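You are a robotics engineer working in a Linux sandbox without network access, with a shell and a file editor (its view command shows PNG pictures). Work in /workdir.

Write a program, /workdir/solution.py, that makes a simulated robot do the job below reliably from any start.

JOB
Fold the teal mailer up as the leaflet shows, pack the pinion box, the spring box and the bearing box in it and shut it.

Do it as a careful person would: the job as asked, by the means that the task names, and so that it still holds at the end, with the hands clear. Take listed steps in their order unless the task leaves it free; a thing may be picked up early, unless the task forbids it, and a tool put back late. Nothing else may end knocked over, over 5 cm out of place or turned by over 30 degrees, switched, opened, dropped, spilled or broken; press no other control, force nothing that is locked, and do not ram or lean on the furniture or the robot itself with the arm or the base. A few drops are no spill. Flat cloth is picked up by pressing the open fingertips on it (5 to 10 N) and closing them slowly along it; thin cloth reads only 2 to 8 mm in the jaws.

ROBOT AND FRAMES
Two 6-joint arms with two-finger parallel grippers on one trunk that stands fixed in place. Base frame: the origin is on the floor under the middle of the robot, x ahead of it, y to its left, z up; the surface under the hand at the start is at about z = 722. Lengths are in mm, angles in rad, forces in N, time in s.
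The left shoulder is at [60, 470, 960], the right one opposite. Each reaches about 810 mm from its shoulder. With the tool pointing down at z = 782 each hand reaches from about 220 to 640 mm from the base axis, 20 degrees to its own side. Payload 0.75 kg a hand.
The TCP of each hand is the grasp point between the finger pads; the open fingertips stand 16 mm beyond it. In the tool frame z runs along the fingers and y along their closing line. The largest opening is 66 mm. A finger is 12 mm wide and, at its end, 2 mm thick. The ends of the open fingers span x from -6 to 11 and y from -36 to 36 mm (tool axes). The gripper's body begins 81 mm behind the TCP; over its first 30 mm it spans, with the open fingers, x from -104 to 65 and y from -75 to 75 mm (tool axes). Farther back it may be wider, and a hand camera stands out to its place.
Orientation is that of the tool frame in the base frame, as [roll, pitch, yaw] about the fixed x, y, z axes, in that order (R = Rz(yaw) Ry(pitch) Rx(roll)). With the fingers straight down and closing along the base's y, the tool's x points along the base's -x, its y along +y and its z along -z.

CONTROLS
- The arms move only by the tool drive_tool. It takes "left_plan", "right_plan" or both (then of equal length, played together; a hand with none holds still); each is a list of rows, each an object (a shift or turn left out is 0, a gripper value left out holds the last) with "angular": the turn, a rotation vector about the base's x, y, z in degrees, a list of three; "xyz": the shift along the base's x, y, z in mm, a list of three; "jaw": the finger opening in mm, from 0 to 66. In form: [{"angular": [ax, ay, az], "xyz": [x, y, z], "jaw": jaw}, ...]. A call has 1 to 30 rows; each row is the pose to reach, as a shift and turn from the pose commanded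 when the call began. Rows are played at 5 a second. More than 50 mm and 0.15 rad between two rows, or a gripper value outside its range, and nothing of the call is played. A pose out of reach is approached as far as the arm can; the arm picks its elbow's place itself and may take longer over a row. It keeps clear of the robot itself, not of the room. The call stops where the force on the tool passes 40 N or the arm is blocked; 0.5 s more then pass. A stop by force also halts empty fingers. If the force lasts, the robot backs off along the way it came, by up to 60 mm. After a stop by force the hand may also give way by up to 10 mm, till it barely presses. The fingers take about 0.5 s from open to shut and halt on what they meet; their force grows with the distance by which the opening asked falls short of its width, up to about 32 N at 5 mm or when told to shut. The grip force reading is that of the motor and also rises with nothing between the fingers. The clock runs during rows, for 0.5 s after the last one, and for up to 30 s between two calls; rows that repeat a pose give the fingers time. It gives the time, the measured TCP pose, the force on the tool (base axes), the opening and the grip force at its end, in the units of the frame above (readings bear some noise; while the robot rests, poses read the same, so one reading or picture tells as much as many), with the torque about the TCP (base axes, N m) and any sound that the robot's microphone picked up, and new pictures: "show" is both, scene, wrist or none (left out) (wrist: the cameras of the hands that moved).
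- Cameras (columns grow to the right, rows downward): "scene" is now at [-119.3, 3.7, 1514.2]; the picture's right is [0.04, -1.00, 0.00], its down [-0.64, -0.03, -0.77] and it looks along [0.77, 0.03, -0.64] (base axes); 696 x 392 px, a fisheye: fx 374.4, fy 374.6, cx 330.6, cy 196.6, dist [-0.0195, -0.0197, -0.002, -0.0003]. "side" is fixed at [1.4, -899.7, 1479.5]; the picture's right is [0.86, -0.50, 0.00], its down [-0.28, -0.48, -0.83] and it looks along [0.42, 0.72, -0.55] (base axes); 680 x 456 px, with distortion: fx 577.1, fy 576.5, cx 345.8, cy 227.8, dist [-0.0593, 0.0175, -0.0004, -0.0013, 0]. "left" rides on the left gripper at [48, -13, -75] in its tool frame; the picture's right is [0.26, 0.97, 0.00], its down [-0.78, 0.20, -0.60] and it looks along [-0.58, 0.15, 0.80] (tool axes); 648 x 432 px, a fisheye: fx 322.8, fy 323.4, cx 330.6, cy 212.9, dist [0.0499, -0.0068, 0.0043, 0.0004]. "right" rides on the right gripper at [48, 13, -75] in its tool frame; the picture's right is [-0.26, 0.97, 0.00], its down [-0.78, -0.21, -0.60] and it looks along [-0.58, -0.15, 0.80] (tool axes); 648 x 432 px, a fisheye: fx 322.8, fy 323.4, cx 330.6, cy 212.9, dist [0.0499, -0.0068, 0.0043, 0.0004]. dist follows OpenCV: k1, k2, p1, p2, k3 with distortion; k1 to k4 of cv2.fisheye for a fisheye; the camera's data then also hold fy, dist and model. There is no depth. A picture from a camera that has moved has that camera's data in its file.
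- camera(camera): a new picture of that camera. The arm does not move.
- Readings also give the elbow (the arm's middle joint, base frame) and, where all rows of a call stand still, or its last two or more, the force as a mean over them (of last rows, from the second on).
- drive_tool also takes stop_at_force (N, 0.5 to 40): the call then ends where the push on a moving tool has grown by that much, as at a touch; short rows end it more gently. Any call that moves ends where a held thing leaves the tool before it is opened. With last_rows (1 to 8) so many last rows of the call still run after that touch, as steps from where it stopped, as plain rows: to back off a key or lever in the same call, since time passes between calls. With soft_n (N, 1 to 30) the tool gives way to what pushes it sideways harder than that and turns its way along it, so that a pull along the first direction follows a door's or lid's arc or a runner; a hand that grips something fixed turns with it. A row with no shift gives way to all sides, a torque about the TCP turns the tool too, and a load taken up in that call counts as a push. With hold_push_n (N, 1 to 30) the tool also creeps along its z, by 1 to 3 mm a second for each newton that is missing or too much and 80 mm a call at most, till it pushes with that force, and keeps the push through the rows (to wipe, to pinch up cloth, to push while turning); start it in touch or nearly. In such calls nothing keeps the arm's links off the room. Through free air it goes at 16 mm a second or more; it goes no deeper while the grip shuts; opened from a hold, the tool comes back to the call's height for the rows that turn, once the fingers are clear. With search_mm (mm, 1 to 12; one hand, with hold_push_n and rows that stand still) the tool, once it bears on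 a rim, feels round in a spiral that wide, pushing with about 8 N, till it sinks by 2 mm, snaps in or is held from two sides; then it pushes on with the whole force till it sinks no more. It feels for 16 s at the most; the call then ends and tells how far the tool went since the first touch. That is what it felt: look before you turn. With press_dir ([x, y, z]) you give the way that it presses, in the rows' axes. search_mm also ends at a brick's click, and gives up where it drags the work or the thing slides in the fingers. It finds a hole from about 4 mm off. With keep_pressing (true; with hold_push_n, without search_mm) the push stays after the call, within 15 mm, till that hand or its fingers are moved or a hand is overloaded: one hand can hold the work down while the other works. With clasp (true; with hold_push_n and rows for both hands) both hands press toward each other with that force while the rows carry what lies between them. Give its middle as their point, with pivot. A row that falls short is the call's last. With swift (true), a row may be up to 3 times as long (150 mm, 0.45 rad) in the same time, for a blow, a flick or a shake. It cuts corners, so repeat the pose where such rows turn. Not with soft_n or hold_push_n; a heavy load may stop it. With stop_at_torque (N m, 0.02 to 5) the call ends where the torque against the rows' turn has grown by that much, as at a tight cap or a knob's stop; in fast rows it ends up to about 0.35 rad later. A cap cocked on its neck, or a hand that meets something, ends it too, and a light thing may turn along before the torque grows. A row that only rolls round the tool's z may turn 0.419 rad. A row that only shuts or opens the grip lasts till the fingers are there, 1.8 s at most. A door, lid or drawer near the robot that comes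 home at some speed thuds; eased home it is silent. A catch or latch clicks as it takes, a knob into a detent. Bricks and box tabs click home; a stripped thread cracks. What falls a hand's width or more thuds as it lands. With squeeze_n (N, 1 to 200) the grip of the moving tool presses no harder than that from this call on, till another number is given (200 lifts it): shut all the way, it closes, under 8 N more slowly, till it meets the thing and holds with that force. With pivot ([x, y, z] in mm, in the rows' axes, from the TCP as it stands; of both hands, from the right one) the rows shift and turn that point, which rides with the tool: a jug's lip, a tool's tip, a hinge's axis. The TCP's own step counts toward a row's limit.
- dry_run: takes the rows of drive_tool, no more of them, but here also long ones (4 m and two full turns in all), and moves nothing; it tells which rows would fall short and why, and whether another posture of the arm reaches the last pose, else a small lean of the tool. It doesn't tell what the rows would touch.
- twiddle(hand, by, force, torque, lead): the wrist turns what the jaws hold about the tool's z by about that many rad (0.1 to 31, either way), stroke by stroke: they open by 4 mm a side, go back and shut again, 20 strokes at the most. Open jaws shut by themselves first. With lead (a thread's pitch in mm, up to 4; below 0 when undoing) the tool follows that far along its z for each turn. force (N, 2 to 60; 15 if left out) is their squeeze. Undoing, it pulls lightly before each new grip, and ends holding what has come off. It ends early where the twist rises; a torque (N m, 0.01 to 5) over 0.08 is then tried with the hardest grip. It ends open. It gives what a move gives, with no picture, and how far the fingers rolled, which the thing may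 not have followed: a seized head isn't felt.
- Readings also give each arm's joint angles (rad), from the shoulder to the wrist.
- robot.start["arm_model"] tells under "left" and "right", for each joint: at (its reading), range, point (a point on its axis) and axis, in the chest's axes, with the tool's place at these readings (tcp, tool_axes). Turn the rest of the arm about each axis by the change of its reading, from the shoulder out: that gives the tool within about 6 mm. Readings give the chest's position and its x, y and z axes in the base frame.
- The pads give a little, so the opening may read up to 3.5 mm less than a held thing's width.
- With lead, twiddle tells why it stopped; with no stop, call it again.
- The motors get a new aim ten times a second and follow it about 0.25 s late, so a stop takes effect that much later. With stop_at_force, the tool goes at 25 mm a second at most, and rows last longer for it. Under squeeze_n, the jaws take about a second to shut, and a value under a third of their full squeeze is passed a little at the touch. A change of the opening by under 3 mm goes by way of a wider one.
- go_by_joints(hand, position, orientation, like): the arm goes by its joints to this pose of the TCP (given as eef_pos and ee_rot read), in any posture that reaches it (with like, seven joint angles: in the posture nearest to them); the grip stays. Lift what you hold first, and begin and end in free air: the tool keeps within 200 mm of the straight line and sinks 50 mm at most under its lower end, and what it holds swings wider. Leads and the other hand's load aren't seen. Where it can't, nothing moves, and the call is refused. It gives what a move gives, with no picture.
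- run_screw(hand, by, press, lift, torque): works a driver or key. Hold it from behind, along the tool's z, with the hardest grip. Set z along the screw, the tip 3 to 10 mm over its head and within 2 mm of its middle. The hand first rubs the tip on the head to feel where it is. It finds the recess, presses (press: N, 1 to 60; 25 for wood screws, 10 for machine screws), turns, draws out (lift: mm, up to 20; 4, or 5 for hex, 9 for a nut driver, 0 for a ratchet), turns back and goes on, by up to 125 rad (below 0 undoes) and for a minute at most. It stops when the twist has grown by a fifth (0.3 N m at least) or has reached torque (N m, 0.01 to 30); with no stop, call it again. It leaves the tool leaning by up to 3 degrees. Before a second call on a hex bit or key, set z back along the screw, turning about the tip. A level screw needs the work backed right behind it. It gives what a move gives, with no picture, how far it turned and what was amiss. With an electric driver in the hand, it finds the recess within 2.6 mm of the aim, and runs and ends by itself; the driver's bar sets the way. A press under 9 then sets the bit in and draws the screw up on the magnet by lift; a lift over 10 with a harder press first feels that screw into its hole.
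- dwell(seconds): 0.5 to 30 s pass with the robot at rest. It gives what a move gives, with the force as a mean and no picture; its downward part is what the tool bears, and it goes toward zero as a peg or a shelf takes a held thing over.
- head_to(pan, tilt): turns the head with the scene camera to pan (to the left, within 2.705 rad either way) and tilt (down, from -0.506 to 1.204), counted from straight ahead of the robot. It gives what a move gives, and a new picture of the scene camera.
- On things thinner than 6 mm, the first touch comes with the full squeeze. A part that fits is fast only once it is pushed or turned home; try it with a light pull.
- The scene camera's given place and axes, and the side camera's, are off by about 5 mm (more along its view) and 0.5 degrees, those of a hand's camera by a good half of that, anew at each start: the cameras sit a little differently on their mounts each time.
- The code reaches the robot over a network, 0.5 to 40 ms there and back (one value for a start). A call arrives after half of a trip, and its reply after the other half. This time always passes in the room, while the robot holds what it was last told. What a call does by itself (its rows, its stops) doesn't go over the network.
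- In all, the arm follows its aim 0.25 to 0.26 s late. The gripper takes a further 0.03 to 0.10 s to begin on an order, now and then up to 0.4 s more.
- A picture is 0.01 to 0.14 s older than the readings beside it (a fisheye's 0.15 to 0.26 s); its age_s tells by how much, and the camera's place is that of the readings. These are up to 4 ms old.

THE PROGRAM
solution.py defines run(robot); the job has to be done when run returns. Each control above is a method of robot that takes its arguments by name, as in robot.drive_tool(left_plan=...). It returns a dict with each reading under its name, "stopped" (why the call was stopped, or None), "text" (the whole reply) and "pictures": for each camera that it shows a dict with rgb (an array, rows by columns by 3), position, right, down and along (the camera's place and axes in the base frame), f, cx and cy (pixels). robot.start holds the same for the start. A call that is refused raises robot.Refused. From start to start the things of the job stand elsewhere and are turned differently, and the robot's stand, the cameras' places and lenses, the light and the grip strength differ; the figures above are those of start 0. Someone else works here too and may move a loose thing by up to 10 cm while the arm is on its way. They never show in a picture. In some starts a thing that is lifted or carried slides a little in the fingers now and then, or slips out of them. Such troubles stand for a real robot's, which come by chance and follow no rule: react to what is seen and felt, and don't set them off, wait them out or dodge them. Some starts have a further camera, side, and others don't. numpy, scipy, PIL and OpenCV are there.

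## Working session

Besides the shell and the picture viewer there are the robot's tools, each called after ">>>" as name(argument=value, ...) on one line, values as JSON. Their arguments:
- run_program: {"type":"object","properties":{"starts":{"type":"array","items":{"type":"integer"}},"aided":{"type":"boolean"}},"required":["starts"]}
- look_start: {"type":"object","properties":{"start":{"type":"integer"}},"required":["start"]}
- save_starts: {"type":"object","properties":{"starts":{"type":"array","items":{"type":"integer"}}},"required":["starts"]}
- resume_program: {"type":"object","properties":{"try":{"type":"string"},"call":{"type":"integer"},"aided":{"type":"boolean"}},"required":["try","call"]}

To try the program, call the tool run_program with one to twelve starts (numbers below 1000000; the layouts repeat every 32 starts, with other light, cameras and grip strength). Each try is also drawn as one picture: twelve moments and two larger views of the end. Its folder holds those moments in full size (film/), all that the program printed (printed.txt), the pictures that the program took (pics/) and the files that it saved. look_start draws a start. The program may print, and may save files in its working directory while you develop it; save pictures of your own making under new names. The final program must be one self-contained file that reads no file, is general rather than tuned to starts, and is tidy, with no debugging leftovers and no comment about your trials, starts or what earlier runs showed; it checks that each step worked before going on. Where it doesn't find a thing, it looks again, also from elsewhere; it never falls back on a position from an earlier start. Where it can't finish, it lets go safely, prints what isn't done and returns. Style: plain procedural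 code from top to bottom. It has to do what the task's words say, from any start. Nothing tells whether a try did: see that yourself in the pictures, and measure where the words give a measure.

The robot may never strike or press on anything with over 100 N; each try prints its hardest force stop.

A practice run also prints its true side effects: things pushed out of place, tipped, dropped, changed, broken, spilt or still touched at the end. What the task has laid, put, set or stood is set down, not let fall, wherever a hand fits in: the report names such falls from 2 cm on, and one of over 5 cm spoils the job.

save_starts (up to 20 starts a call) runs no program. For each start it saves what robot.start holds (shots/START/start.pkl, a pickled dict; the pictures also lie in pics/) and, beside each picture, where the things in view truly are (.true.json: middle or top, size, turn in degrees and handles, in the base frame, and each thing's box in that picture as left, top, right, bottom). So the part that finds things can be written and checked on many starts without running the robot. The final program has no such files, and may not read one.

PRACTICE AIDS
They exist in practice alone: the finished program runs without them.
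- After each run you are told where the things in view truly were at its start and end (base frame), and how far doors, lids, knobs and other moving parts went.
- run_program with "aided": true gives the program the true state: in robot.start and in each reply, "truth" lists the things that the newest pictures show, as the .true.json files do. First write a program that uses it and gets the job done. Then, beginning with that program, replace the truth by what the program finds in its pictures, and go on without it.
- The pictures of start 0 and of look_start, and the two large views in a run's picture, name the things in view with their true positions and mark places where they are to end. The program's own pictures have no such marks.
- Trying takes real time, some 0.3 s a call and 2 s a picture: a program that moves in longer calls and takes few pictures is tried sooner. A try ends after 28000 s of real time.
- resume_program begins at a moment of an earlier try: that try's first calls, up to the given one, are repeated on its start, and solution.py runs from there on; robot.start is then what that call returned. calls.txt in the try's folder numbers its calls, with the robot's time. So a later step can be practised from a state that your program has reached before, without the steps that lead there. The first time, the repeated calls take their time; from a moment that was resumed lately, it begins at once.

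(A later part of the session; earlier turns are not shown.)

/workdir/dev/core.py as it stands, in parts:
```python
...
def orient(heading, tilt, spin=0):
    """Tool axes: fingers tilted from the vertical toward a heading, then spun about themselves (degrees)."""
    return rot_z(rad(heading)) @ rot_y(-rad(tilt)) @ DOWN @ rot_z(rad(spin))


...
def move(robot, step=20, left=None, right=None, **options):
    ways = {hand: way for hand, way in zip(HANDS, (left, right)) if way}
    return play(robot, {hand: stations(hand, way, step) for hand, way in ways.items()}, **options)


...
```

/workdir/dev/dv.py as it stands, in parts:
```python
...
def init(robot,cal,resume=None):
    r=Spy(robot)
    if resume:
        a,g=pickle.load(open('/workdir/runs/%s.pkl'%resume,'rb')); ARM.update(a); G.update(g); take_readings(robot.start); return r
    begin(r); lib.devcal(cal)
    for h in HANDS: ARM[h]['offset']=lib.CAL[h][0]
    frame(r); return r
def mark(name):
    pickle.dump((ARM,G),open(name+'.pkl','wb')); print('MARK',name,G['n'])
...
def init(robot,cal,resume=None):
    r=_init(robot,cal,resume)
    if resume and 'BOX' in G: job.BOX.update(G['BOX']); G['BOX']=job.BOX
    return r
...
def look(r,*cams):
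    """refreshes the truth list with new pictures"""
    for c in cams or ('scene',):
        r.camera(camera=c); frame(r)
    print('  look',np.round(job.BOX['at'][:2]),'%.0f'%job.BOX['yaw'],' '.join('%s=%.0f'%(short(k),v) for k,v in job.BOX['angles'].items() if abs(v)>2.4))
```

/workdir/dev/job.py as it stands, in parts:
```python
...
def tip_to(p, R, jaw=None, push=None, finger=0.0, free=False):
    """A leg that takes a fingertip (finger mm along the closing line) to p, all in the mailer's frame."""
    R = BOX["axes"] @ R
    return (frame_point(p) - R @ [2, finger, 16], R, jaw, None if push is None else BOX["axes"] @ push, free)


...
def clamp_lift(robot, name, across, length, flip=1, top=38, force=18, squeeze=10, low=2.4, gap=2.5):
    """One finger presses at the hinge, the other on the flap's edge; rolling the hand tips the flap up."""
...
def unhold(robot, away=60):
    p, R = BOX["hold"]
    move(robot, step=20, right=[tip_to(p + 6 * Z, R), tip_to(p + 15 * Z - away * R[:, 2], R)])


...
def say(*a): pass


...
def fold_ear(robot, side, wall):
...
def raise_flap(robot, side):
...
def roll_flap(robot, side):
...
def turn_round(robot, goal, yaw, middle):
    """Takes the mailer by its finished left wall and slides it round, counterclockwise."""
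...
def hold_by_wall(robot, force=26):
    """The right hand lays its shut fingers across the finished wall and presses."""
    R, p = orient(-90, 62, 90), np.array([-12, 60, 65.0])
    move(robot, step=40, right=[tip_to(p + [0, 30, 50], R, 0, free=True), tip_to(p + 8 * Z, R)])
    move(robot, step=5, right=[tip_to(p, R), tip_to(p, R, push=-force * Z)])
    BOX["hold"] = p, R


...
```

```bash
cd /workdir/dev; cat core.py model.py
```

```text
import numpy as np
from scipy.spatial.transform import Rotation

# ---------------------------------------------------------------- arm model
HANDS = ("left", "right")
SHOULDER = {"left": np.array([60.0, 470, 960]), "right": np.array([60.0, -470, 960])}
SIGNS = {"left": np.array([-1.0, 1, 1, -1, 1, -1]), "right": np.ones(6)}
LOW = np.array([-3.05, -1.81, 0.04, -3.05, -1.83, -3.05])
HIGH = np.array([3.05, 1.22, 3.10, 3.05, 2.19, 3.05])
FLANGE = np.array([[0.0, 0, 1], [0, 1, 0], [-1, 0, 0]])
DOWN = np.diag([-1.0, 1, -1])
LAG = np.array([4.5, 12.5, 7.0, 2.5, 2.5, 6.0]) * 1e-3      # rad that friction holds a joint back
GIVE = np.array([5.0, 4.3, 4.0, 15.0, 5.0, 50.0]) * 1e-6    # rad per N mm
rad = np.radians
ARM = {}


def rot_x(a):
    c, s = np.cos(a), np.sin(a)
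    return np.array([[1, 0, 0], [0, c, -s], [0, s, c]])


def rot_y(a):
    c, s = np.cos(a), np.sin(a)
    return np.array([[c, 0, s], [0, 1, 0], [-s, 0, c]])


def rot_z(a):
    c, s = np.cos(a), np.sin(a)
    return np.array([[c, -s, 0], [s, c, 0], [0, 0, 1]])


def rotvec(R):
    return Rotation.from_matrix(R).as_rotvec()


def rotmat(w):
    return Rotation.from_rotvec(w).as_matrix()


def orient(heading, tilt, spin=0):
    """Tool axes: fingers tilted from the vertical toward a heading, then spun about themselves (degrees)."""
    return rot_z(rad(heading)) @ rot_y(-rad(tilt)) @ DOWN @ rot_z(rad(spin))


def chain(hand, q):
    """TCP, tool axes, joint axes and points on these axes."""
    q = q * SIGNS[hand]
    R1 = rot_z(q[0])
    R2 = R1 @ rot_y(q[1])
    elbow = SHOULDER[hand] + R2 @ [60, 0, 300]
    R3 = R2 @ rot_y(q[2] - np.pi / 2)
    wrist = elbow + 300 * R3[:, 0]
    R4 = R3 @ rot_x(q[3])
    R5 = R4 @ rot_y(q[4])
    axes = np.array([R1[:, 2], R1[:, 1], R1[:, 1], R3[:, 0], R4[:, 1], R5[:, 0]]) * SIGNS[hand][:, None]
    points = np.array([SHOULDER[hand], SHOULDER[hand], elbow, wrist, wrist, wrist])
    return wrist + 199.7 * R5[:, 0], R5 @ rot_x(q[5]) @ FLANGE, axes, points


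def solve(hand, P, R, like=None):
    """Joint angles for a pose (the wrist posture nearest to like), or None beyond the arm's length."""
    w = P - 199.7 * R[:, 2] - SHOULDER[hand]
    flat, dist, upper = np.hypot(w[0], w[1]), np.linalg.norm(w), np.hypot(60, 300)
    if dist > upper + 299.5:
        return None
    lean = np.arctan2(flat, w[2]) - np.arccos((upper ** 2 + dist ** 2 - 300 ** 2) / (2 * upper * dist))
    bend = np.pi - np.arccos((upper ** 2 + 300 ** 2 - dist ** 2) / (600 * upper))
    q1, q2, q3 = np.arctan2(w[1], w[0]), lean - np.arctan2(60, 300), bend + np.arctan2(60, 300)
    M = (rot_z(q1) @ rot_y(q2 + q3 - np.pi / 2)).T @ R @ FLANGE.T
    q4, q5, q6 = np.arctan2(M[1, 0], -M[2, 0]), np.arccos(np.clip(M[0, 0], -1, 1)), np.arctan2(M[0, 1], M[0, 2])
    both = [np.array([q1, q2, q3, q4, q5, q6]) * SIGNS[hand],
            np.array([q1, q2, q3, q4 - np.copysign(np.pi, q4), -q5, q6 - np.copysign(np.pi, q6)]) * SIGNS[hand]]
    if like is None:
        return both[0] if abs(q4) < 1.9 else both[1]
    return min(both, key=lambda q: np.abs(q - like).sum())


def sag(hand, q):
    """How far each joint hangs off its command under the arm's weight."""
    P, R, axes, points = chain(hand, q)
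    load = lambda at: np.cross(at - points, [0, 0, -1e-6]).__mul__(axes).sum(1)
    return (load(points[2]) * [0, 49, 0, 0, 0, 0] + load(points[3]) * [0, -17, 45, 0, 0, 0]
            + load(P) * [0, 35, -4, 51, 17, 0] + (load(P - 100 * R[:, 0]) - load(P)) * [0, 0, 0, -22, -18, 39])


# ---------------------------------------------------------------- moving
class Trouble(Exception):
    """The job cannot go on as planned."""


def read_pose(reply, hand):
    return np.array(reply[hand + "_eef_pos"]), Rotation.from_euler("xyz", reply[hand + "_ee_rot"]).as_matrix()


def take_readings(reply):
    for hand, arm in ARM.items():
        joints = np.delete(np.array(reply[hand + "_joint angles"]), 2)
        arm["pose"] = read_pose(reply, hand)
        fine = solve(hand, *arm["pose"], like=joints)
        arm["read"] = fine if fine is not None and np.abs(fine - joints).max() < 0.02 else joints
        arm["force"] = np.array(reply.get(hand + "_mean force", reply[hand + "_ft_force"]))
        arm["width"] = reply[hand + "_gripper_width"]


def begin(robot):
    for hand in HANDS:
        ARM[hand] = dict(offset=np.zeros(6), mount=np.zeros(6), sense=np.zeros(6), bias=np.zeros(6),
                         push=np.zeros(3), jaw=66.0)
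    take_readings(robot.start)
    for hand, arm in ARM.items():
        arm["goal"] = arm["read"].copy()
        arm["command"] = (chain(hand, arm["read"] - sag(hand, arm["read"]))[0], DOWN)


def hand_pose(hand, key="read"):
    """Where the hand truly is (or, with key "goal", where it was last sent)."""
    return chain(hand, ARM[hand][key] + ARM[hand]["offset"])[:2]


def joints_for(hand, P, R, like=None):
    q = solve(hand, P, R, like)
    if q is None or (q - ARM[hand]["offset"] < LOW + 0.03).any() or (q - ARM[hand]["offset"] > HIGH - 0.03).any():
        raise Trouble("the %s hand cannot reach %s" % (hand, np.round(P)))
    return q - ARM[hand]["offset"]


def stations(hand, way, step):
    """Cuts a way of (TCP, axes, jaw, push, free) into rows of (joints, jaw, push); free legs go by the joints."""
    arm = ARM[hand]
    q, jaw, push, rows = arm["goal"], arm["jaw"], arm["push"], []
    for P1, R1, jaw1, push1, free in way:
        P0, R0 = chain(hand, q + arm["offset"])[:2]
        q0, jaw0, push0 = q, jaw, push
        P1, R1 = P0 if P1 is None else P1, R0 if R1 is None else R1
        jaw, push = jaw if jaw1 is None else jaw1, np.zeros(3) if push1 is None else np.array(push1, float)
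        turn = rotvec(R1 @ R0.T)
        count = max(np.linalg.norm(P1 - P0) / step, np.linalg.norm(turn) / min(0.11, step / 100), 1)
        if free:
            q1 = joints_for(hand, P1, R1)
            count = max(count, np.abs(q1 - q0).max() / 0.12)
        count = int(np.ceil(count - 1e-6))
        for t in np.arange(1, count + 1) / count:
            q = q0 + (q1 - q0) * t if free else joints_for(hand, P0 + (P1 - P0) * t, rotmat(turn * t) @ R0, q)
            rows.append((q, jaw0 + (jaw - jaw0) * t, push0 + (push - push0) * t))
    return rows


def aims(hand, rows):
    """Commanded poses that make the soft arm pass through these rows, no step larger than is allowed."""
    arm = ARM[hand]
    last, sense, pose, out = arm["goal"], arm["sense"], arm["command"], []
    for q, jaw, push in rows:
        sense = np.clip(sense + (q - last) / 0.002, -1, 1)
        P, R, axes, points = chain(hand, q)
        torque = np.cross(axes, P + 16 * R[:, 2] - points) @ push
        P, R = chain(hand, q - sag(hand, q) + arm["bias"] + LAG * sense + GIVE * torque)[:2]
        turn = rotvec(R @ pose[1].T)
        count = int(max(np.linalg.norm(P - pose[0]) / 48, np.linalg.norm(turn) / 0.145)) + 1
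        for t in np.arange(1, count + 1) / count:
            out.append(dict(command=(pose[0] + (P - pose[0]) * t, rotmat(turn * t) @ pose[1]),
                            goal=last + (q - last) * t, sense=sense, jaw=jaw, push=push))
        last, pose = q, (P, R)
    return out


def play(robot, rows, show="none", **options):
    """Plays rows of both hands together. A stopped call makes the measured pose the new starting point."""
    plans = {hand: aims(hand, r) for hand, r in rows.items()}
    total = max(len(p) for p in plans.values())
    for first in range(0, total, 30):
        last, call = min(first + 30, total), {}
        for hand, plan in plans.items():
            P0, R0 = ARM[hand]["command"]
            part = [plan[min(i, len(plan) - 1)] for i in range(first, last)]
            call[hand + "_plan"] = [dict(xyz=(a["command"][0] - P0).tolist(), jaw=float(a["jaw"]),
                                         angular=np.degrees(rotvec(a["command"][1] @ R0.T)).tolist()) for a in part]
            ARM[hand].update(part[-1])
        reply = robot.drive_tool(show=show if last == total else "none", **call, **options)
        take_readings(reply)
        if reply["stopped"] or "out of reach" in reply["text"]:
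            for hand in plans:
                arm = ARM[hand]
                arm.update(command=arm["pose"], goal=arm["read"], sense=np.zeros(6), push=np.zeros(3), bias=np.zeros(6))
            if "left the tool" in str(reply["stopped"]):
                done = first + int(reply["stopped"].split("row ")[1].split()[0])
                rest = {hand: [(a["goal"], a["jaw"], a["push"]) for a in plan[min(done, len(plan) - 1):]]
                        for hand, plan in plans.items()}
                return play(robot, rest, show, **options)
            raise Trouble(reply["stopped"] or [l for l in reply["text"].split("\n") if "out of reach" in l][0])
    return reply


def move(robot, step=20, left=None, right=None, **options):
    ways = {hand: way for hand, way in zip(HANDS, (left, right)) if way}
    return play(robot, {hand: stations(hand, way, step) for hand, way in ways.items()}, **options)


def trim(robot, hands, tolerance=1.0, rounds=2):
    """In free air: corrects what is left between the goal and the readings."""
    for _ in range(rounds):
        rows = {}
        for hand in hands:
            arm = ARM[hand]
            miss = arm["goal"] - arm["read"]
            if np.linalg.norm(hand_pose(hand)[0] - hand_pose(hand, "goal")[0]) > tolerance:
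                arm["bias"] = np.clip(arm["bias"] + miss, -0.04, 0.04)
                arm["sense"] = np.clip(arm["sense"] + miss / 0.002 * (np.abs(miss) > 0.002), -1, 1)
                rows[hand] = [(arm["goal"], arm["jaw"], arm["push"])]
        if not rows:
            break
        play(robot, rows)
from core import *

# ---------------------------------------------------------------- the mailer
# Its frame: x toward the lid, y to the left of that, the origin on the table under the middle of the base.
X, Y, Z = np.eye(3)
HINGES = {"front": ("base", -X, 51.5), "back": ("base", X, 51.5), "lid": ("back", X, 112.5), "tuck": ("lid", X, 212)}
for side, out in (("left", Y), ("right", -Y)):
    HINGES.update({side + " front ear": ("front", out, 79.5), side + " back ear": ("back", out, 79.5),
                   side + " wing": ("lid", out, 72.5), side + " outer": ("base", out, 83.3),
                   side + " top": (side + " outer", out, 144.5), side + " inner": (side + " top", out, 151.5)})


def panel_frame(name, angles):
    """Turn and shift that take a panel from the flat blank to its folded place."""
    if name == "base":
        return np.eye(3), np.zeros(3)
    parent, out, distance = HINGES[name]
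    R0, t0 = panel_frame(parent, angles)
    R, at = rotmat(np.cross(out, Z) * rad(angles.get(name, 0))), out * distance + 1.5 * Z
    return R0 @ R, t0 + R0 @ (at - R @ at)


def axes_from(along, closing):
    return np.column_stack([np.cross(closing, along), closing, along])
```

```bash
cd /workdir/dev; cat job.py dv.py
```

```text
from model import *

BOX = {}


def frame_point(p):
    return BOX["at"] + BOX["axes"] @ np.array(p, float)


def tip_to(p, R, jaw=None, push=None, finger=0.0, free=False):
    """A leg that takes a fingertip (finger mm along the closing line) to p, all in the mailer's frame."""
    R = BOX["axes"] @ R
    return (frame_point(p) - R @ [2, finger, 16], R, jaw, None if push is None else BOX["axes"] @ push, free)


def heading_of(v):
    return np.degrees(np.arctan2(v[1], v[0]))


def clamp_lift(robot, name, across, length, flip=1, top=38, force=18, squeeze=10, low=2.4, gap=2.5):
    """One finger presses at the hinge, the other on the flap's edge; rolling the hand tips the flap up."""
    _, out, distance = HINGES[name]
    hinge, span = out * distance + np.array(across, float) + 3 * Z, min(66, length + 10)
    inside, level, press = span - length - gap, np.degrees(low / span), -force * Z

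    def leg(lift, tilt, jaw, width, push=None, free=False):
        return tip_to(hinge - out * inside + lift * Z, orient(heading_of(-out), tilt, 90 * flip),
                      jaw, push, flip * width / 2, free)

    move(robot, step=40, left=[leg(70, level, span, span, None, True), leg(6, level, span, span)])
    trim(robot, ["left"])
    move(robot, step=4, left=[leg(0, level, span, span), leg(0, level, span, span, press)])
    move(robot, step=4, left=[leg(0, level, span - 14, span - gap, press)] * 2, squeeze_n=squeeze)
    width = ARM["left"]["width"]
    try:
        move(robot, step=12, left=[leg(0, -t, span - 14, width, press) for t in np.linspace(0, top, 5)[1:]])
        say(robot, 'rolled', 'left')
    except Trouble as e:
        print("clamp", e)
    move(robot, step=15, left=[leg(0.5, -top, span - 14, width), leg(2, -top, span, width), leg(15, -top, span, width), leg(60, 0, span, width)], squeeze_n=200)


def carry(robot, grip, goal, yaw):
    """Slides the gripped mailer over the table; grip is the leg's arguments in the mailer's frame."""
    start, yaw0, way = BOX["at"], BOX["yaw"], []
    for t in np.arange(1, 13) / 12:
        set_frame(start + (np.array([*goal, start[2]]) - start) * t, yaw0 + (yaw - yaw0) * t)
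        way.append(tip_to(*grip))
    move(robot, step=14, left=way)


def set_frame(at, yaw):
    BOX.update(at=np.array(at, float), yaw=yaw, axes=rot_z(rad(yaw)))


EAR_GRIP, EAR_HAND = np.array([81.7, 102, 1.8]), orient(180, 2.5, -90)


def take_ear(robot):
    R, p = EAR_HAND, EAR_GRIP
    move(robot, step=40, left=[tip_to(p + 40 * Z, R, 66, free=True), tip_to(p + 7 * Z, R)])
    trim(robot, ["left"])
    move(robot, step=4, left=[tip_to(p, R, 66, -2 * Z), tip_to(p, R, 46, -2 * Z), tip_to(p, R, 46, -2 * Z)], squeeze_n=20)
    say(robot, 'ear held', 'left')


def drag_by_ear(robot, goal, yaw):
    R, p = EAR_HAND, EAR_GRIP
    take_ear(robot)
    carry(robot, (p + 4 * Z, R), goal, yaw)
    say(robot, 'carried', 'left')
    move(robot, step=20, left=[tip_to(p + 2 * Z, R), tip_to(p + 2 * Z, R, 66), tip_to(p + 2 * Z, R, 66), tip_to(p + 40 * Z, R)])


def lift_by_ear(robot, top=50):
    def leg(angle, lift=1, jaw=None):
        turn, shift = panel_frame("back", {"back": angle})
        return tip_to(turn @ (EAR_GRIP + lift * Z) + shift, turn @ EAR_HAND, jaw)

    take_ear(robot)
    move(robot, step=10, left=[leg(a) for a in np.linspace(0, top, 6)])
    say(robot, 'lifted', 'left')
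    move(robot, step=12, left=[leg(top * 0.7), leg(top * 0.45), leg(top * 0.45, 2, 66), leg(top * 0.45, 2, 66), leg(top * 0.45, 70)], squeeze_n=200)
    say(robot, 'let go', 'left')


def hold(robot, p, heading=70, tilt=45, spin=90, force=18):
    """The right hand presses the mailer on the table with its shut fingertips."""
    R, p = orient(heading, tilt, spin), np.array([*p, 4.0])
    move(robot, step=40, right=[tip_to(p + 70 * Z - 30 * R[:, 2], R, 0, free=True), tip_to(p + 8 * Z, R)])
    move(robot, step=5, right=[tip_to(p, R), tip_to(p, R, push=-force * Z)])
    BOX["hold"] = p, R


def unhold(robot, away=60):
    p, R = BOX["hold"]
    move(robot, step=20, right=[tip_to(p + 6 * Z, R), tip_to(p + 15 * Z - away * R[:, 2], R)])


def on_arc(name, across, radius, angle, off=1.5):
    """A point on the outer face of a panel that is hinged to the base."""
    _, out, distance = HINGES[name]
    c, s = np.cos(rad(angle)), np.sin(rad(angle))
    return out * (distance + radius * c + off * s) + np.array(across, float) + Z * (1.5 + radius * s - off * c)


def tip_now(hand, finger=0.0):
    P, R = hand_pose(hand)
    return BOX["axes"].T @ (P + R @ [2, finger, 16] - BOX["at"])


def crease(robot, wall, leg, finger=0.0, radius=50, enough=157):
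    """Presses an overfolded wall ever harder, till it is bent so far that it will stay upright."""
    out, angle = HINGES[wall][1], 140
    for force in (10, 16, 21, 25, 28, 30, 30, 32, 32, 32, 32, 32):
        normal = out * np.sin(rad(angle + 5)) - Z * np.cos(rad(angle + 5))
        move(robot, step=5, left=[leg(angle, -force * (normal + Z) / np.linalg.norm(normal + Z))] * 6)
        p = tip_now("left", finger)
        angle = max(angle, np.degrees(np.arctan2(p[2] - 1.5, p @ out - 51.5)) + 3)
        say(robot, 'crease %d %.0f' % (force, angle), 'left')
        if angle >= enough:
            break
    return angle


def front_leg(angle, push=None, back=0.0, lift=0.0, free=False):
    """The near finger's pad at the front wall's upper edge; past the upright, its tip on the wall."""
    jaw, tilt = np.interp(angle, [60, 140], [66, 26]), np.interp(angle, [15, 90, 140], [3, 20, 33])
    p = on_arc("front", 24 * Y, 61, angle)
    if angle < 70:
        p = p + (rot_y(-rad(tilt)) @ Z) * -min(14, p[2] - 2.5)
    else:
        p = on_arc("front", 24 * Y, 49, angle)
    return tip_to(p - back * X + lift * Z, orient(0, tilt, 90), jaw, push, -jaw / 2, free)


def front_wall(robot):
    leg = front_leg
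    move(robot, step=40, left=[leg(10, None, 4, 50, True), leg(10, None, 4, 4)])
    move(robot, step=8, left=[leg(10, None, 4)] + [leg(a) for a in (12, 17, 24, 32, 45, 60, 75, 95)])
    say(robot, 'up', 'left')
    move(robot, step=12, left=[leg(a) for a in (120, 140)])
    angle = crease(robot, "front", leg, -13)
    move(robot, step=12, left=[leg(a) for a in (angle, 140, 120, 95, 75)] + [leg(75, None, 5, 70)])
    say(robot, 'back', 'left')


def back_leg(radius, angle, y=42, push=None, free=False):
    tilt = np.interp(angle, [10, 40, 120, 140], [45, 55, 55, 45])
    return tip_to(on_arc("back", y * Y, radius, angle), orient(-105, tilt, -90), 0, push, 0, free)


def back_wall(robot):
    leg = back_leg
    move(robot, step=40, left=[leg(190, 35, 105, free=True), leg(190, 7, 100), leg(182, 6, 55)])
    move(robot, step=22, left=[leg(r, a) for r, a in ((178, 20), (175, 35), (172, 50), (170, 65), (168, 80), (165, 100), (150, 118))])
    say(robot, 'up', 'left')
    move(robot, step=15, left=[leg(r, a, y) for r, a, y in ((110, 128, 36), (75, 132, 30), (50, 134, 25), (50, 140, 25))])
    say(robot, 'over', 'left')
    angle = crease(robot, "back", lambda angle, push: leg(50, angle, 25, push))
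    move(robot, step=15, left=[leg(50, angle, 25), leg(50, 132, 25), leg(100, 125, 36), leg(150, 112), leg(165, 95), leg(168, 75), leg(200, 65, 110)])
    say(robot, 'back', 'left')


def on_panel(name, p):
    turn, shift = panel_frame(name, BOX["angles"])
    return turn @ np.array(p, float) + shift


def drag_by_tuck(robot, goal, yaw):
    R, p = orient(0, 0, 90), on_panel("tuck", [246, 35, 1.5])
    move(robot, step=40, left=[tip_to(p + [0, 100, 45], R, 66, free=True), tip_to(p + 45 * Z, R), tip_to(p, R)])
    move(robot, left=[tip_to(p, R, 0)] * 2)
    say(robot, 'tuck held', 'left')
    carry(robot, (p + 4 * Z, R), goal, yaw)
    move(robot, step=20, left=[tip_to(p, R), tip_to(p, R, 50), tip_to(p, R, 66), tip_to(p + 45 * Z, R)])


def say(*a): pass


SIDES = {"left": 1, "right": -1}


def ear_pose(side, wall, angle, height=18):
    """The shut tip on an ear's outer face, the hand camera on that wall's side."""
    s, e = SIDES[side], 1 if wall == "back" else -1
    ear = "%s %s ear" % (side, wall)
    turn, shift = panel_frame(ear, {wall: 88, ear: max(angle, 0)})
    p = turn @ [e * (51.5 + height), s * (79.5 + 34), -3] + shift + min(angle, 0) * np.array([-e, s * 0.15, 0])
    heading = np.interp(angle, [10, 120], [-102, -62] if wall == "back" else [-85, -95])
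    return p, orient(s * heading, np.interp(angle, [10, 120], [45, 50]), s * e * 90)


def fold_ear(robot, side, wall):
    def leg(angle, away=0, free=False):
        p, R = ear_pose(side, wall, angle)
        return tip_to(p + away * np.array([0, SIDES[side] * 0.6, 0.8]), R, 0, free=free)

    move(robot, step=40, left=[leg(-50, 70, True), leg(-50)])
    move(robot, step=12, left=[leg(a) for a in range(0, 121, 20)])
    say(robot, 'ear 120', 'left')
    move(robot, step=8, left=[leg(a) for a in (135, 146, 146)])
    say(robot, 'ear over', 'left')
    move(robot, step=15, left=[leg(a) for a in (130, 105, 80, 55)] + [leg(55, 90)])
    say(robot, 'ear done', 'left')


FLAP_X, LEAN = -12, 12


def flap_leg(side, y, z, tilt, jaw, finger, push=None, free=False, lean=0, swing=0):
    """The outer (finger 1) or inner (-1) fingertip at y, z in the side flap's cross section."""
    s = SIDES[side]
    return tip_to([FLAP_X, s * y, z], rot_y(-rad(lean)) @ orient((swing - 90) * s, tilt, 90 * s), jaw, push, -s * finger * jaw / 2, free)


def flap_arc(side, radius, angle, finger, jaw=66, free=False):
    return flap_leg(side, 83.3 + radius * np.cos(rad(angle)), 1.5 + radius * np.sin(rad(angle)), 45, jaw, finger, None, free)


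def curl(radius, angle):
    """y, z of a point on the inner wall, bent that far from the upright outer wall."""
    bend = rad(min(angle, 90))
    return (83.3 - 7 * np.sin(bend) - radius * np.sin(rad(angle)) + 2 * np.cos(rad(angle)),
            62.7 + 7 * np.cos(bend) + radius * np.cos(rad(angle)) + 2 * np.sin(rad(angle)))


def raise_flap(robot, side):
    leg = lambda y, z, free=False: flap_leg(side, y, z, 45, 66, 1, None, free, np.interp(z, [30, 90], [0, 15]))
    arc = lambda radius, a: leg(83.3 + radius * np.cos(rad(a)), 1.5 + radius * np.sin(rad(a)))
    move(robot, step=40, left=[leg(235, 60, True), leg(222, 6)])
    move(robot, step=7, left=[leg(216, 2), arc(113, 0.5), arc(112, 10), arc(112, 20)])
    say(robot, 'scooped', 'left')
    move(robot, step=15, left=[arc(112, a) for a in (35, 50, 65, 80)] + [leg(*curl(43, 0))])
    say(robot, 'raised', 'left')
    move(robot, step=12, left=[leg(*curl(43, a)) for a in (25, 50, 75, 100)])
    say(robot, 'curled', 'left')
    move(robot, step=20, left=[leg(*curl(43, a)) for a in (70, 35, 0)] + [arc(112, 70), arc(112, 52), leg(185, 110), leg(185, 160)])
    say(robot, 'left flap', 'left')


def roll_flap(robot, side):
    leg = lambda y, z, jaw=50, finger=-1, tilt=8, free=False: flap_leg(side, y, z, tilt, jaw, finger, None, free, LEAN, np.interp(y, [100, 185], [0, 25]))
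    move(robot, step=40, left=[leg(185, 150, free=True), leg(170, 85)])
    move(robot, step=15, left=[leg(135, 88), leg(110, 100), leg(*curl(41, 0))])
    say(robot, 'upright', 'left')
    move(robot, step=10, left=[leg(*curl(41, a), 58) for a in (25, 50, 70)] + [leg(99, 68, 60, 1), leg(99, 55, 60, 1)])
    say(robot, 'die', 'left')
    move(robot, step=6, left=[leg(87, 48, 48, 1, 5), leg(86, 38, 40, 1, 2), leg(86, 30, 28, 1, 0)])
    say(robot, 'down', 'left')
    move(robot, step=3, left=[leg(85.5, 30, j, 1, 0) for j in (23, 18, 13)])
    move(robot, step=3, left=[leg(80, 30, 0, 0, 0)] * 3, squeeze_n=200)
    say(robot, 'pinched', 'left')
    move(robot, step=2, left=[leg(80, 30, 0, 0, 0)] * 3 + [leg(80, 14, 0, 0, 0)], squeeze_n=10)
    say(robot, 'dragged', 'left')
    move(robot, step=8, left=[leg(80, 24, 30, 0, 0)] * 2 + [leg(80, 80, 30, 0, 0), leg(78.5, 72, 0, 0, 0)], squeeze_n=200)
    trim(robot, ["left"])
    move(robot, step=3, left=[flap_leg(side, 78.5, 64, 0, 0, 0, -9 * Z, lean=LEAN)] * 2)
    say(robot, 'seated', 'left')
    move(robot, step=15, left=[leg(80, 85, 0, 0, 0)])


def turn_round(robot, goal, yaw, middle):
    """Takes the mailer by its finished left wall and slides it round, counterclockwise."""
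    leg = lambda z, jaw, free=False: flap_leg("left", 80, z, 0, jaw, 0, None, free, LEAN)
    move(robot, step=20, left=[leg(90, 40, True), leg(35, 40), leg(35, 0), leg(35, 0)])
    start, yaw0, way = BOX["at"], BOX["yaw"], []
    for t in np.arange(1, 25) / 24:
        place = [np.interp(t, [0, 0.35, 0.65, 1], v) for v in zip(start, middle, middle, goal)]
        set_frame([*place, start[2]], yaw0 + (yaw - yaw0) * t)
        way.append(leg(37, 0))
    move(robot, step=14, left=way)
    say(robot, 'turned', 'left')
    move(robot, step=20, left=[leg(35, 0), leg(35, 40), leg(35, 40), leg(110, 40)])


def hold_by_wall(robot, force=26):
    """The right hand lays its shut fingers across the finished wall and presses."""
    R, p = orient(-90, 62, 90), np.array([-12, 60, 65.0])
    move(robot, step=40, right=[tip_to(p + [0, 30, 50], R, 0, free=True), tip_to(p + 8 * Z, R)])
    move(robot, step=5, right=[tip_to(p, R), tip_to(p, R, push=-force * Z)])
    BOX["hold"] = p, R


def square_walls(robot):
    """Nudges the front wall, and the back wall by the tuck, to the upright."""
    R = orient(0, 12, 90)
    leg = lambda x, z, free=False: tip_to([x, 20, z], R, 0, free=free)
    move(robot, step=40, left=[leg(-80, 150, True), leg(-80, 45)])
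    move(robot, step=6, left=[leg(-51, 45)])
    say(robot, 'front squared', 'left')
    move(robot, step=30, left=[leg(-75, 45), leg(-75, 180), leg(-40, 250), leg(125, 250), leg(125, 200)])
    move(robot, step=12, left=[leg(25, 200)])
    say(robot, 'back squared', 'left')
    move(robot, step=30, left=[leg(70, 200), leg(70, 250)])
    say(robot, 'off', 'left')
import pickle, os, copy
import core
from core import *
import lib
np.set_printoptions(suppress=True,precision=1,linewidth=200)
G={'c':np.zeros(3),'M':np.eye(3),'tip':{h:np.array([2,0,16.]) for h in HANDS},'n':0}
class Spy:
    """wraps the robot: remembers the last reply"""
    def __init__(s,robot): s.rb=robot; s.start=robot.start; s.last=robot.start; s.Refused=robot.Refused
    def __getattr__(s,k):
        def f(**kw):
            r=getattr(s.rb,k)(**kw); G['n']+=1
            s.last=r
            for l in r['text'].split('\n'):
                if 'sound' in l or 'heard' in l or 'click' in l or 'microph' in l: print('   SOUND',l)
            return r
        return f
def init(robot,cal,resume=None):
    r=Spy(robot)
    if resume:
        a,g=pickle.load(open('/workdir/runs/%s.pkl'%resume,'rb')); ARM.update(a); G.update(g); take_readings(robot.start); return r
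    begin(r); lib.devcal(cal)
    for h in HANDS: ARM[h]['offset']=lib.CAL[h][0]
    frame(r); return r
def mark(name):
    pickle.dump((ARM,G),open(name+'.pkl','wb')); print('MARK',name,G['n'])
def frame(r):
    m=lib.mailer(r.last)
    if m: G['c'],G['M']=m
    else: print('no mailer in truth')
def W(h,p,R=None,jaw=None,push=None,free=False):
    if R is None: R=G['R'+h]
    G['R'+h]=R; Rw=G['M']@R
    return (G['c']+G['M']@np.array(p,float)-Rw@G['tip'][h],Rw,jaw,None if push is None else G['M']@np.array(push,float),free)
def where(h):
    P,R=hand_pose(h); return G['M'].T@(P+R@G['tip'][h]-G['c'])
def mv(r,h,*way,step=15,**kw): return move(r,step=step,**{h:[W(h,*w) for w in way]},**kw)
def fly(r,h,p,R,jaw=None): return move(r,step=40,**{h:[W(h,p,R,jaw,None,True)]})
def short(n): return ''.join(w[0] for w in n.split()).upper() if ' ' in n else n
def say(r,t,h='right'):
    m=lib.mailer(r.last); mm='box(%.0f,%.0f,%.0f)'%(*(G['M'].T@(m[0]-G['c']))[:2],np.degrees(rotvec(m[1]@G['M'].T))[2]) if m else ''
    tl=[x['tilt'] for x in r.last['truth'] if x['name']=='teal mailer' and x['tilt']]
    print(t,where(h),'F',np.round(G['M'].T@ARM[h]['force']).astype(int),'j%.0f'%ARM[h]['width'],' '.join('%s=%.0f'%(short(k),v) for k,v in lib.angles(r.last).items() if abs(v)>1.9),mm,('tilt%s'%tl if tl else ''),flush=True)
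def pic(r,c): return r.camera(camera=c)['pictures'][c]
from model import *
def T(h,p,R,jaw=None,push=None,free=False,y=0):
    G['tip'][h]=np.array([2,y,16.]); return W(h,p,R,jaw,push,free)
def safe(f,*a,**k):
    try: return f(*a,**k)
    except Trouble as e: print('   TROUBLE',e)
def clamp(r,h,name,across,L,top=35,N=14,flip=False):
    _,o,dist=HINGES[name]; H=o*dist+np.array(across,float)+3*Z; hd=np.degrees(np.arctan2(-o[1],-o[0])); J0=min(66,L+10); sg=-1 if flip else 1
    def w(far,z,t,J,push=None,free=False): return T(h,H-o*far+z*Z,orient(hd,t,90*sg),J,push,free,sg*J/2)
    f0=J0-L-4; t0=np.degrees(2.4/J0); D=[0,0,-N]
    move(r,step=40,**{h:[w(f0,60,t0,J0,None,True),w(f0,6,t0,J0)]}); trim(r,[h])
    move(r,step=4,**{h:[w(f0,0,t0,J0),w(f0,0,t0,J0,D),w(f0-3,0,t0,J0-6,D),w(f0-6,0,t0,J0-12,D)]}); say(r,'clamp',h)
    safe(move,r,step=12,**{h:[w(f0-8,0,-top,J0-15,D)]}); say(r,'turn',h)
    move(r,step=15,**{h:[w(f0-4,3,-top,J0),w(f0-4,12,-top,J0)]}); say(r,'off',h)
def held(h,name,ang,p,gamma=0,jaw=0,push=None,free=False,flip=False):
    """tool lying in the panel's plane, tip at flat point p, leaning by gamma from the outward direction (ccw)"""
    R,t=panel_frame(name,ang); o=rot_z(rad(gamma))@HINGES[name][1]
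    return T(h,R@np.array([*p,1.5])+t,R@axes_from(-o,-Z if flip else Z),jaw,push,free)
def scoop(h,name,across,L,flip=False,J=24):
    _,o,dist=HINGES[name]; H=o*dist+np.array(across,float); hd=np.degrees(np.arctan2(-o[1],-o[0])); sg=-1 if flip else 1
    def w(rr,z,t,J,push=None): return T(h,H+o*rr+z*Z,orient(hd,t,90*sg),J,push,False,-sg*max(J,3)/2)
    way=[w(L+8,25,10,50),w(L+6,10,45,J),w(L+4,2,45,J),w(L-9,2,45,J)]
    for a,j in ((15,J-4),(25,12),(35,6),(45,0)): way.append(w((L-12)*np.cos(rad(a)),(L-12)*np.sin(rad(a)),45,j))
    return way
import job
_frame=frame
def frame(r):
    _frame(r); y=np.degrees(rotvec(G['M'])[2]); y0=job.BOX.get('yaw',0); job.set_frame(G['c'],y+360*round((y0-y)/360)); G['BOX']=job.BOX
_say=say
def say(r,t,h='right'):
    if 'at' in job.BOX: G['c'],G['M']=job.BOX['at'],job.BOX['axes']
    G['tip'][h]=np.array([2,0,16.]); _say(r,t,h)
job.say=say
_init=init
def init(robot,cal,resume=None):
    r=_init(robot,cal,resume)
    if resume and 'BOX' in G: job.BOX.update(G['BOX']); G['BOX']=job.BOX
    return r
LAST={}
def ang(r,name):
    for t in r.last.get('truth',[]):
        if 'now' in t: G.setdefault('ang',{})[t['name'].replace('teal mailer ','')]=t['now']
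    return G['ang'].get(name,0)

NAMES={'front wall':'front','back wall':'back','lid':'lid','tuck flap':'tuck'}
for sd in ('left','right'): NAMES.update({sd+' front ear':sd+' front ear',sd+' back ear':sd+' back ear',sd+' lid wing':sd+' wing',sd+' outer wall':sd+' outer',sd+' wall top':sd+' top',sd+' inner wall':sd+' inner'})
_frame2=frame
def frame(r):
    _frame2(r); A=job.BOX.setdefault('angles',{})
    for t in r.last.get('truth',[]):
        k=t['name'].replace('teal mailer ','')
        if 'now' in t and k in NAMES: A[NAMES[k]]=t['now']
def look(r,*cams):
    """refreshes the truth list with new pictures"""
    for c in cams or ('scene',):
        r.camera(camera=c); frame(r)
    print('  look',np.round(job.BOX['at'][:2]),'%.0f'%job.BOX['yaw'],' '.join('%s=%.0f'%(short(k),v) for k,v in job.BOX['angles'].items() if abs(v)>2.4))
```

```bash
cd /workdir; cat dev/off.py; cat dev/coll.py; cat > solution.py <<'E'
import sys; sys.path.insert(0,'/workdir/dev')
from dv import *
from job import *
from dv import say
def run(robot):
    r=init(robot,7,'041_start7/e'); h='left'
    unhold(r); 
    move(r,step=40,right=[(np.array([330.,-200,950]),orient(60,30,90),0,None,True)])
    look(r,'side')
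    turn_round(r,(392,110),177,(368,147)); look(r,'side','scene'); mark('a')
    hold_by_wall(r); say(r,'held'); look(r,'side')
    clamp_lift(r,'right inner',[-15,0,0],59.5,-1,top=33); look(r,'side'); mark('b')
E
```

```text
"""offline: walks rows without a robot and reports margins"""
import core, dv
from dv import *
def cloud(J):
    P=[]
    for x in (-22,22):
        for y in (-75,0,75):
            for z in (-78,-103): P.append((x,y,z))
    for x,ys,zs in ((62,(-33,33),(-75,-97)),(-115,(-21,21),(-97,-145)),(-60,(-21,21),(-97,-145))):
        P+=[(x,y,z) for y in ys for z in zs]
    for z in (-130,-200,-230): P+=[(35*np.cos(a),35*np.sin(a),z) for a in np.arange(8)*np.pi/4]
    return np.array(P,float)
CL=cloud(0); LOG=[]
def fake_play(robot,rows,show='none',**o):
    for h,rs in rows.items():
        for q,j,p in rs:
            P,R=chain(h,q)[:2]; C=CL@R.T+P
            deck=np.max([C[:,0]-179,C[:,2]-850],0).min()
            LOG.append((h,q,C[:,2].min()-722,deck,np.abs(q-ARM[h]['goal']).max()))
            ARM[h].update(goal=q,read=q,jaw=j,push=p,width=j)
core.play=fake_play; core.trim=lambda *a,**k:None; dv.trim=core.trim
def reset(c,yaw):
    LOG.clear(); G['c']=np.array([*c,722.]); G['M']=rot_z(rad(yaw))
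    for h,s in (('left',1),('right',-1)):
        q=solve(h,np.array([330.,125*s,1000]),DOWN); ARM[h]=dict(offset=np.zeros(6),goal=q,read=q,jaw=66.,push=np.zeros(3))
def report(skip=0):
    L=LOG[skip:]; Q=np.array([l[1] for l in L])
    return 'lim%.2f q5 %.2f tab%.0f deck%.0f dq%.2f'%(np.minimum(Q-LOW,HIGH-Q).min(),np.abs(Q[:,4]).min(),min(l[2] for l in L),min(l[3] for l in L),max(l[4] for l in L))
dv.say=lambda *a,**k:None
import job
job.say=dv.say; job.trim=core.trim
_reset=reset
def reset(c,yaw):
    _reset(c,yaw); job.set_frame([*c,722],yaw)
def check(label,c,yaw,f,*a,skip=None,**k):
    reset(c,yaw)
    try: f(None,*a,**k); s=report(len(LOG)//3 if skip is None else skip)
    except Trouble as e: s='FAIL %d '%len(LOG)+str(e)[-18:]
    return '%s: %s'%(label,s)
"""offline clearance between a gripper and the mailer's panels (mailer frame)"""
from model import *
import cv2
def mir(P,s): return [(x,s*y) for x,y in P]
OUT={'base':[(-51.5,-83),(51.5,-83),(51.5,83),(-51.5,83)],'front':[(-112.5,-82),(-51.5,-82),(-51.5,82),(-112.5,82)],'back':[(112.5,-82),(51.5,-82),(51.5,82),(112.5,82)],
 'lid':[(112.5,-74),(212,-74),(212,74),(112.5,74)],'tuck':[(212,-68.5),(246,-68.5),(260.5,-62.5),(266.5,-48),(266.5,48),(260.5,62.5),(246,68.5),(212,68.5)]}
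EAR=[(110.3,80),(109,103.5),(95,129),(58,129),(54.3,125.5),(54.3,80)]
for sd,s in (('left',1),('right',-1)):
    OUT[sd+' back ear']=mir(EAR,s); OUT[sd+' front ear']=mir([(-x,y) for x,y in EAR],s)
    OUT[sd+' wing']=mir([(204.5,74),(187,125.5),(157,125.5),(145,117.5),(130,104.5),(119,90),(114.5,77),(114.5,74)],s)
    OUT[sd+' outer']=mir([(-52.8,83.3),(52.8,83.3),(52.8,144.5),(-52.8,144.5)],s); OUT[sd+' top']=mir([(-52.8,144.5),(52.8,144.5),(52.8,151.5),(-52.8,151.5)],s)
    OUT[sd+' inner']=mir([(-49.3,151.5),(49.3,151.5),(46,211),(-46,211)],s)
PTS={}
for k,P in OUT.items():
    P=np.array(P,float); L=[a+(b-a)*t for a,b in zip(P,np.roll(P,-1,0)) for t in np.arange(0,1,3/np.linalg.norm(b-a))]
    L+=[(x,y) for x in np.arange(P[:,0].min(),P[:,0].max(),5) for y in np.arange(P[:,1].min(),P[:,1].max(),5) if cv2.pointPolygonTest(P.astype(np.float32),(float(x),float(y)),False)>0]
    PTS[k]=np.c_[np.array(L),np.full(len(L),1.5)]
def boxes(J):
    B=[('rail',(-22,-75,-103),(22,75,-78)),('body',(-32,-32,-230),(32,32,-103)),('cam',(22,-30,-97),(72,30,-75)),('d405',(-115,-21,-145),(-60,21,-97)),('brk',(-60,-15,-125),(-22,15,-100))]
    for z in np.arange(16,-78,-3.):
        zz=z-1.5; hx=np.interp(-zz,[-16,0,50],[5,8,27]); cx=np.interp(-zz,[-16,50],[2,0]); th=np.interp(-zz,[-16,0,20,40,78],[2,8,17,24,28])
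        nm='tip' if z>5 else 'fin'
        B+=[(nm+'+',(cx-hx,J/2,z-3),(cx+hx,J/2+th,z)),(nm+'-',(cx-hx,-J/2-th,z-3),(cx+hx,-J/2,z))]
    return B
def posed(ang):
    out={}
    for k,P in PTS.items():
        R,t=panel_frame(k,ang); out[k]=P@R.T+t
    return out
def clear(P,R,J,ang,lim=8,skip=()):
    B=boxes(J); lo=np.array([b[1] for b in B]); hi=np.array([b[2] for b in B]); res={}
    for k,W in posed(ang).items():
        if k in skip: continue
        Q=(W-P)@R; Q=Q[(np.abs(Q[:,1])<95)&(Q[:,2]<35)&(np.abs(Q[:,0])<135)]
        if not len(Q): continue
        d=np.maximum(lo[None]-Q[:,None],Q[:,None]-hi[None]); dist=(np.linalg.norm(np.maximum(d,0),axis=2)+np.minimum(d[...,:2].max(2),0)*(d.max(2)<0)).min(0)-1.5
        for b,v in zip(B,dist):
            if v<lim: res[b[0],k]=min(res.get((b[0],k),99),v)
    return res
def hand_pts(P,R,J):
    L=[]
    for n,a,b in boxes(J):
        g=[np.linspace(a[i],b[i],max(2,int((b[i]-a[i])/12)+1)) for i in range(3)]; L.append(np.stack(np.meshgrid(*g),-1).reshape(-1,3))
    return np.vstack(L)@R.T+P
def hands(a,b):
    from scipy.spatial import cKDTree
    return cKDTree(hand_pts(*a)).query(hand_pts(*b))[0].min()
def tool(p,R,J=0,finger=0): return np.array(p,float)-R@[2,finger,16],R,J
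def fmt(res): return ' '.join('%s/%s=%.0f'%(a,b,v) for (a,b),v in sorted(res.items(),key=lambda x:x[1]))
```

>>> resume_program(try="041_start7", call=129, aided=true)

```text
start 7: the program crashed; ended at 271 s after 11 calls; force stops 2, the hardest at 40 N; side effects: mailer front is still touched; picture: runs/042_start7/film.png
truly, at the start (base frame, mm): teal mailer middle [361.0, 133.0, 723.0], turned -87.0 degrees; pinion box middle [329.0, -163.0, 734.0], turned -90.0 degrees; teal mailer inside top [365.0, 134.0, 725.0], turned -87.0 degrees; spring box middle [409.0, -164.0, 734.0], turned -90.0 degrees; bearing box middle [487.0, -165.0, 734.0], turned -90.0 degrees; order tray middle [409.0, -164.0, 728.0], turned -90.0 degrees; teal mailer right inner wall middle [372.0, -47.0, 723.0], turned to -0.0 degrees (shut 90.0, open 0.0); green club t-shirt middle [417.0, -344.0, 748.0], its own corners (two of the hem, then the upper outer ends) [[523.0, -395.0, 724.0], [429.0, -300.0, 724.0], [426.0, -331.0, 728.0], [461.0, -433.0, 723.0]], the middle of its top edge [351.0, -328.0, 726.0], 22% lying open; teal mailer right wall top middle [370.0, -14.0, 723.0], turned to -0.0 degrees (shut 90.0, open 0.0); teal mailer right outer wall middle [368.0, 20.0, 723.0], turned to -0.0 degrees (shut 90.0, open 0.0); teal mailer front wall middle [280.0, 129.0, 723.0], turned to 0.0 degrees (shut 90.0, open 0.0); teal mailer right back ear middle [448.0, 36.0, 723.0], turned to 0.0 degrees (shut 90.0, open 0.0); teal mailer right front ear middle [287.0, 27.0, 723.0], turned to -0.0 degrees (shut 90.0, open 0.0); teal mailer left front ear middle [275.0, 231.0, 723.0], turned to -0.0 degrees (shut 90.0, open 0.0); teal mailer back wall middle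 [443.0, 138.0, 723.0], turned to -0.0 degrees (shut 90.0, open 0.0); teal mailer left outer wall middle [355.0, 247.0, 723.0], turned to -0.0 degrees (shut 90.0, open 0.0)
truly, at the end (base frame, mm): teal mailer middle [393.0, 107.0, 724.0], turned 87.0 degrees; pinion box middle [329.0, -163.0, 734.0], turned -90.0 degrees; teal mailer inside top [389.0, 107.0, 725.0], turned 87.0 degrees; spring box middle [409.0, -164.0, 734.0], turned -90.0 degrees; bearing box middle [487.0, -165.0, 734.0], turned -90.0 degrees; teal mailer front wall middle [446.0, 105.0, 754.0], turned to 87.1 degrees (shut 90.0, open 0.0); teal mailer left front ear middle [420.0, 26.0, 754.0], turned to 89.4 degrees (shut 90.0, open 0.0); teal mailer left wall top middle [390.0, 27.0, 785.0], turned to 91.4 degrees (shut 90.0, open 0.0); teal mailer left inner wall middle [390.0, 31.0, 755.0], turned to 87.9 degrees (shut 90.0, open 0.0); teal mailer left outer wall middle [389.0, 24.0, 755.0], turned to 89.5 degrees (shut 90.0, open 0.0); teal mailer left lid wing middle [332.0, 16.0, 835.0], turned to 0.9 degrees (shut 90.0, open 0.0); teal mailer left back ear middle [359.0, 29.0, 754.0], turned to 89.4 degrees (shut 90.0, open 0.0); teal mailer lid middle [336.0, 110.0, 835.0], turned to 0.7 degrees (shut 90.0, open 0.0); teal mailer back wall middle [340.0, 110.0, 755.0], turned to 86.5 degrees (shut 90.0, open 0.0); teal mailer tuck flap middle [333.0, 110.0, 912.0], turned to 1.4 degrees (shut 90.0, open 0.0); teal mailer right front ear middle [463.0, 202.0, 752.0], turned to -35.9 degrees (shut 90.0, open 0.0)
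truly, parts that move: teal mailer right inner wall turns from 90 (shut) to 0 (open) degrees: -0 at the start, -0 to -0 on the way, -0 at the end; teal mailer right wall top turns from 90 (shut) to 0 (open) degrees: -0 at the start, -0 to 0.5 on the way, 0.5 at the end; teal mailer right outer wall turns from 90 (shut) to 0 (open) degrees: -0 at the start, -0 to 0.2 on the way, 0.1 at the end; teal mailer front wall turns from 90 (shut) to 0 (open) degrees: 0 at the start, 0 to 87.1 on the way, 87.1 at the end; teal mailer right back ear turns from 90 (shut) to 0 (open) degrees: 0 at the start, -31.4 to 0 on the way, -31.4 at the end; teal mailer right front ear turns from 90 (shut) to 0 (open) degrees: -0 at the start, -35.9 to -0 on the way, -35.9 at the end; teal mailer left front ear turns from 90 (shut) to 0 (open) degrees: -0 at the start, -0 to 90 on the way, 89.4 at the end; teal mailer back wall turns from 90 (shut) to 0 (open) degrees: -0 at the start, -0 to 86.5 on the way, 86.5 at the end
  look [370. 142.] 0 LBE=89 RFE=-36 front=87 LO=90 LT=94 back=86 RBE=-31 LI=85 RW=-21 LFE=89
turned [-10.7  80.8  36.4] F [ 16 -16   3] j8 LWT=92 LFE=89 LIW=88 LOW=90 LBE=89 FW=87 BW=86 RFE=-36 box(-0,1,0) tilt[2]
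  look [393. 108.] 177 LBE=89 RFE=-36 front=87 LO=90 LT=91 back=86 RBE=-31 LI=88 RW=-21 LFE=89
MARK a 138
Traceback (most recent call last):
  File "solution.py", line 11, in run
    hold_by_wall(r); say(r,'held'); look(r,'side')
    ~~~~~~~~~~~~^^^
  File "/workdir/dev/job.py", line 282, in hold_by_wall
    move(robot, step=5, right=[tip_to(p, R), tip_to(p, R, push=-force * Z)])
    ~~~~^^^^^^^^^^^^^^^^^^^^^^^^^^^^^^^^^^^^^^^^^^^^^^^^^^^^^^^^^^^^^^^^^^^^
  File "/workdir/dev/core.py", line 196, in move
    return play(robot, {hand: stations(hand, way, step) for hand, way in ways.items()}, **options)
  File "/workdir/dev/core.py", line 190, in play
    raise Trouble(reply["stopped"] or [l for l in reply["text"].split("\n") if "out of reach" in l][0])
core.Trouble: stopped in row 4 (right hand): the force on the tool passed its limit at 40 N (the readings are from after the stop) (hand on the other arm); the commanded pose is now the measured one
```

```bash
cd /workdir; cat > solution.py <<'E'
import sys; sys.path.insert(0,'/workdir/dev')
from dv import *
from job import *
from dv import say
def run(robot):
    r=init(robot,7,'042_start7/a'); h='left'
    move(r,step=40,left=[tip_to([-15,-150,150],orient(90,0,-90),66,free=True)])
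    hold_by_wall(r); say(r,'held'); look(r,'side')
    clamp_lift(r,'right inner',[-15,0,0],59.5,-1,top=33); look(r,'side'); mark('b')
    fold_ear(r,'right','back'); look(r,'side')
    move(r,step=40,left=[tip_to([-20,-220,200],orient(90,30,0),0,free=True)])
    fold_ear(r,'right','front'); look(r,'side'); mark('c')
    raise_flap(r,'right'); look(r,'side'); mark('d')
    roll_flap(r,'right'); look(r,'side','left'); mark('e')
E
```

```text
(no output)
```

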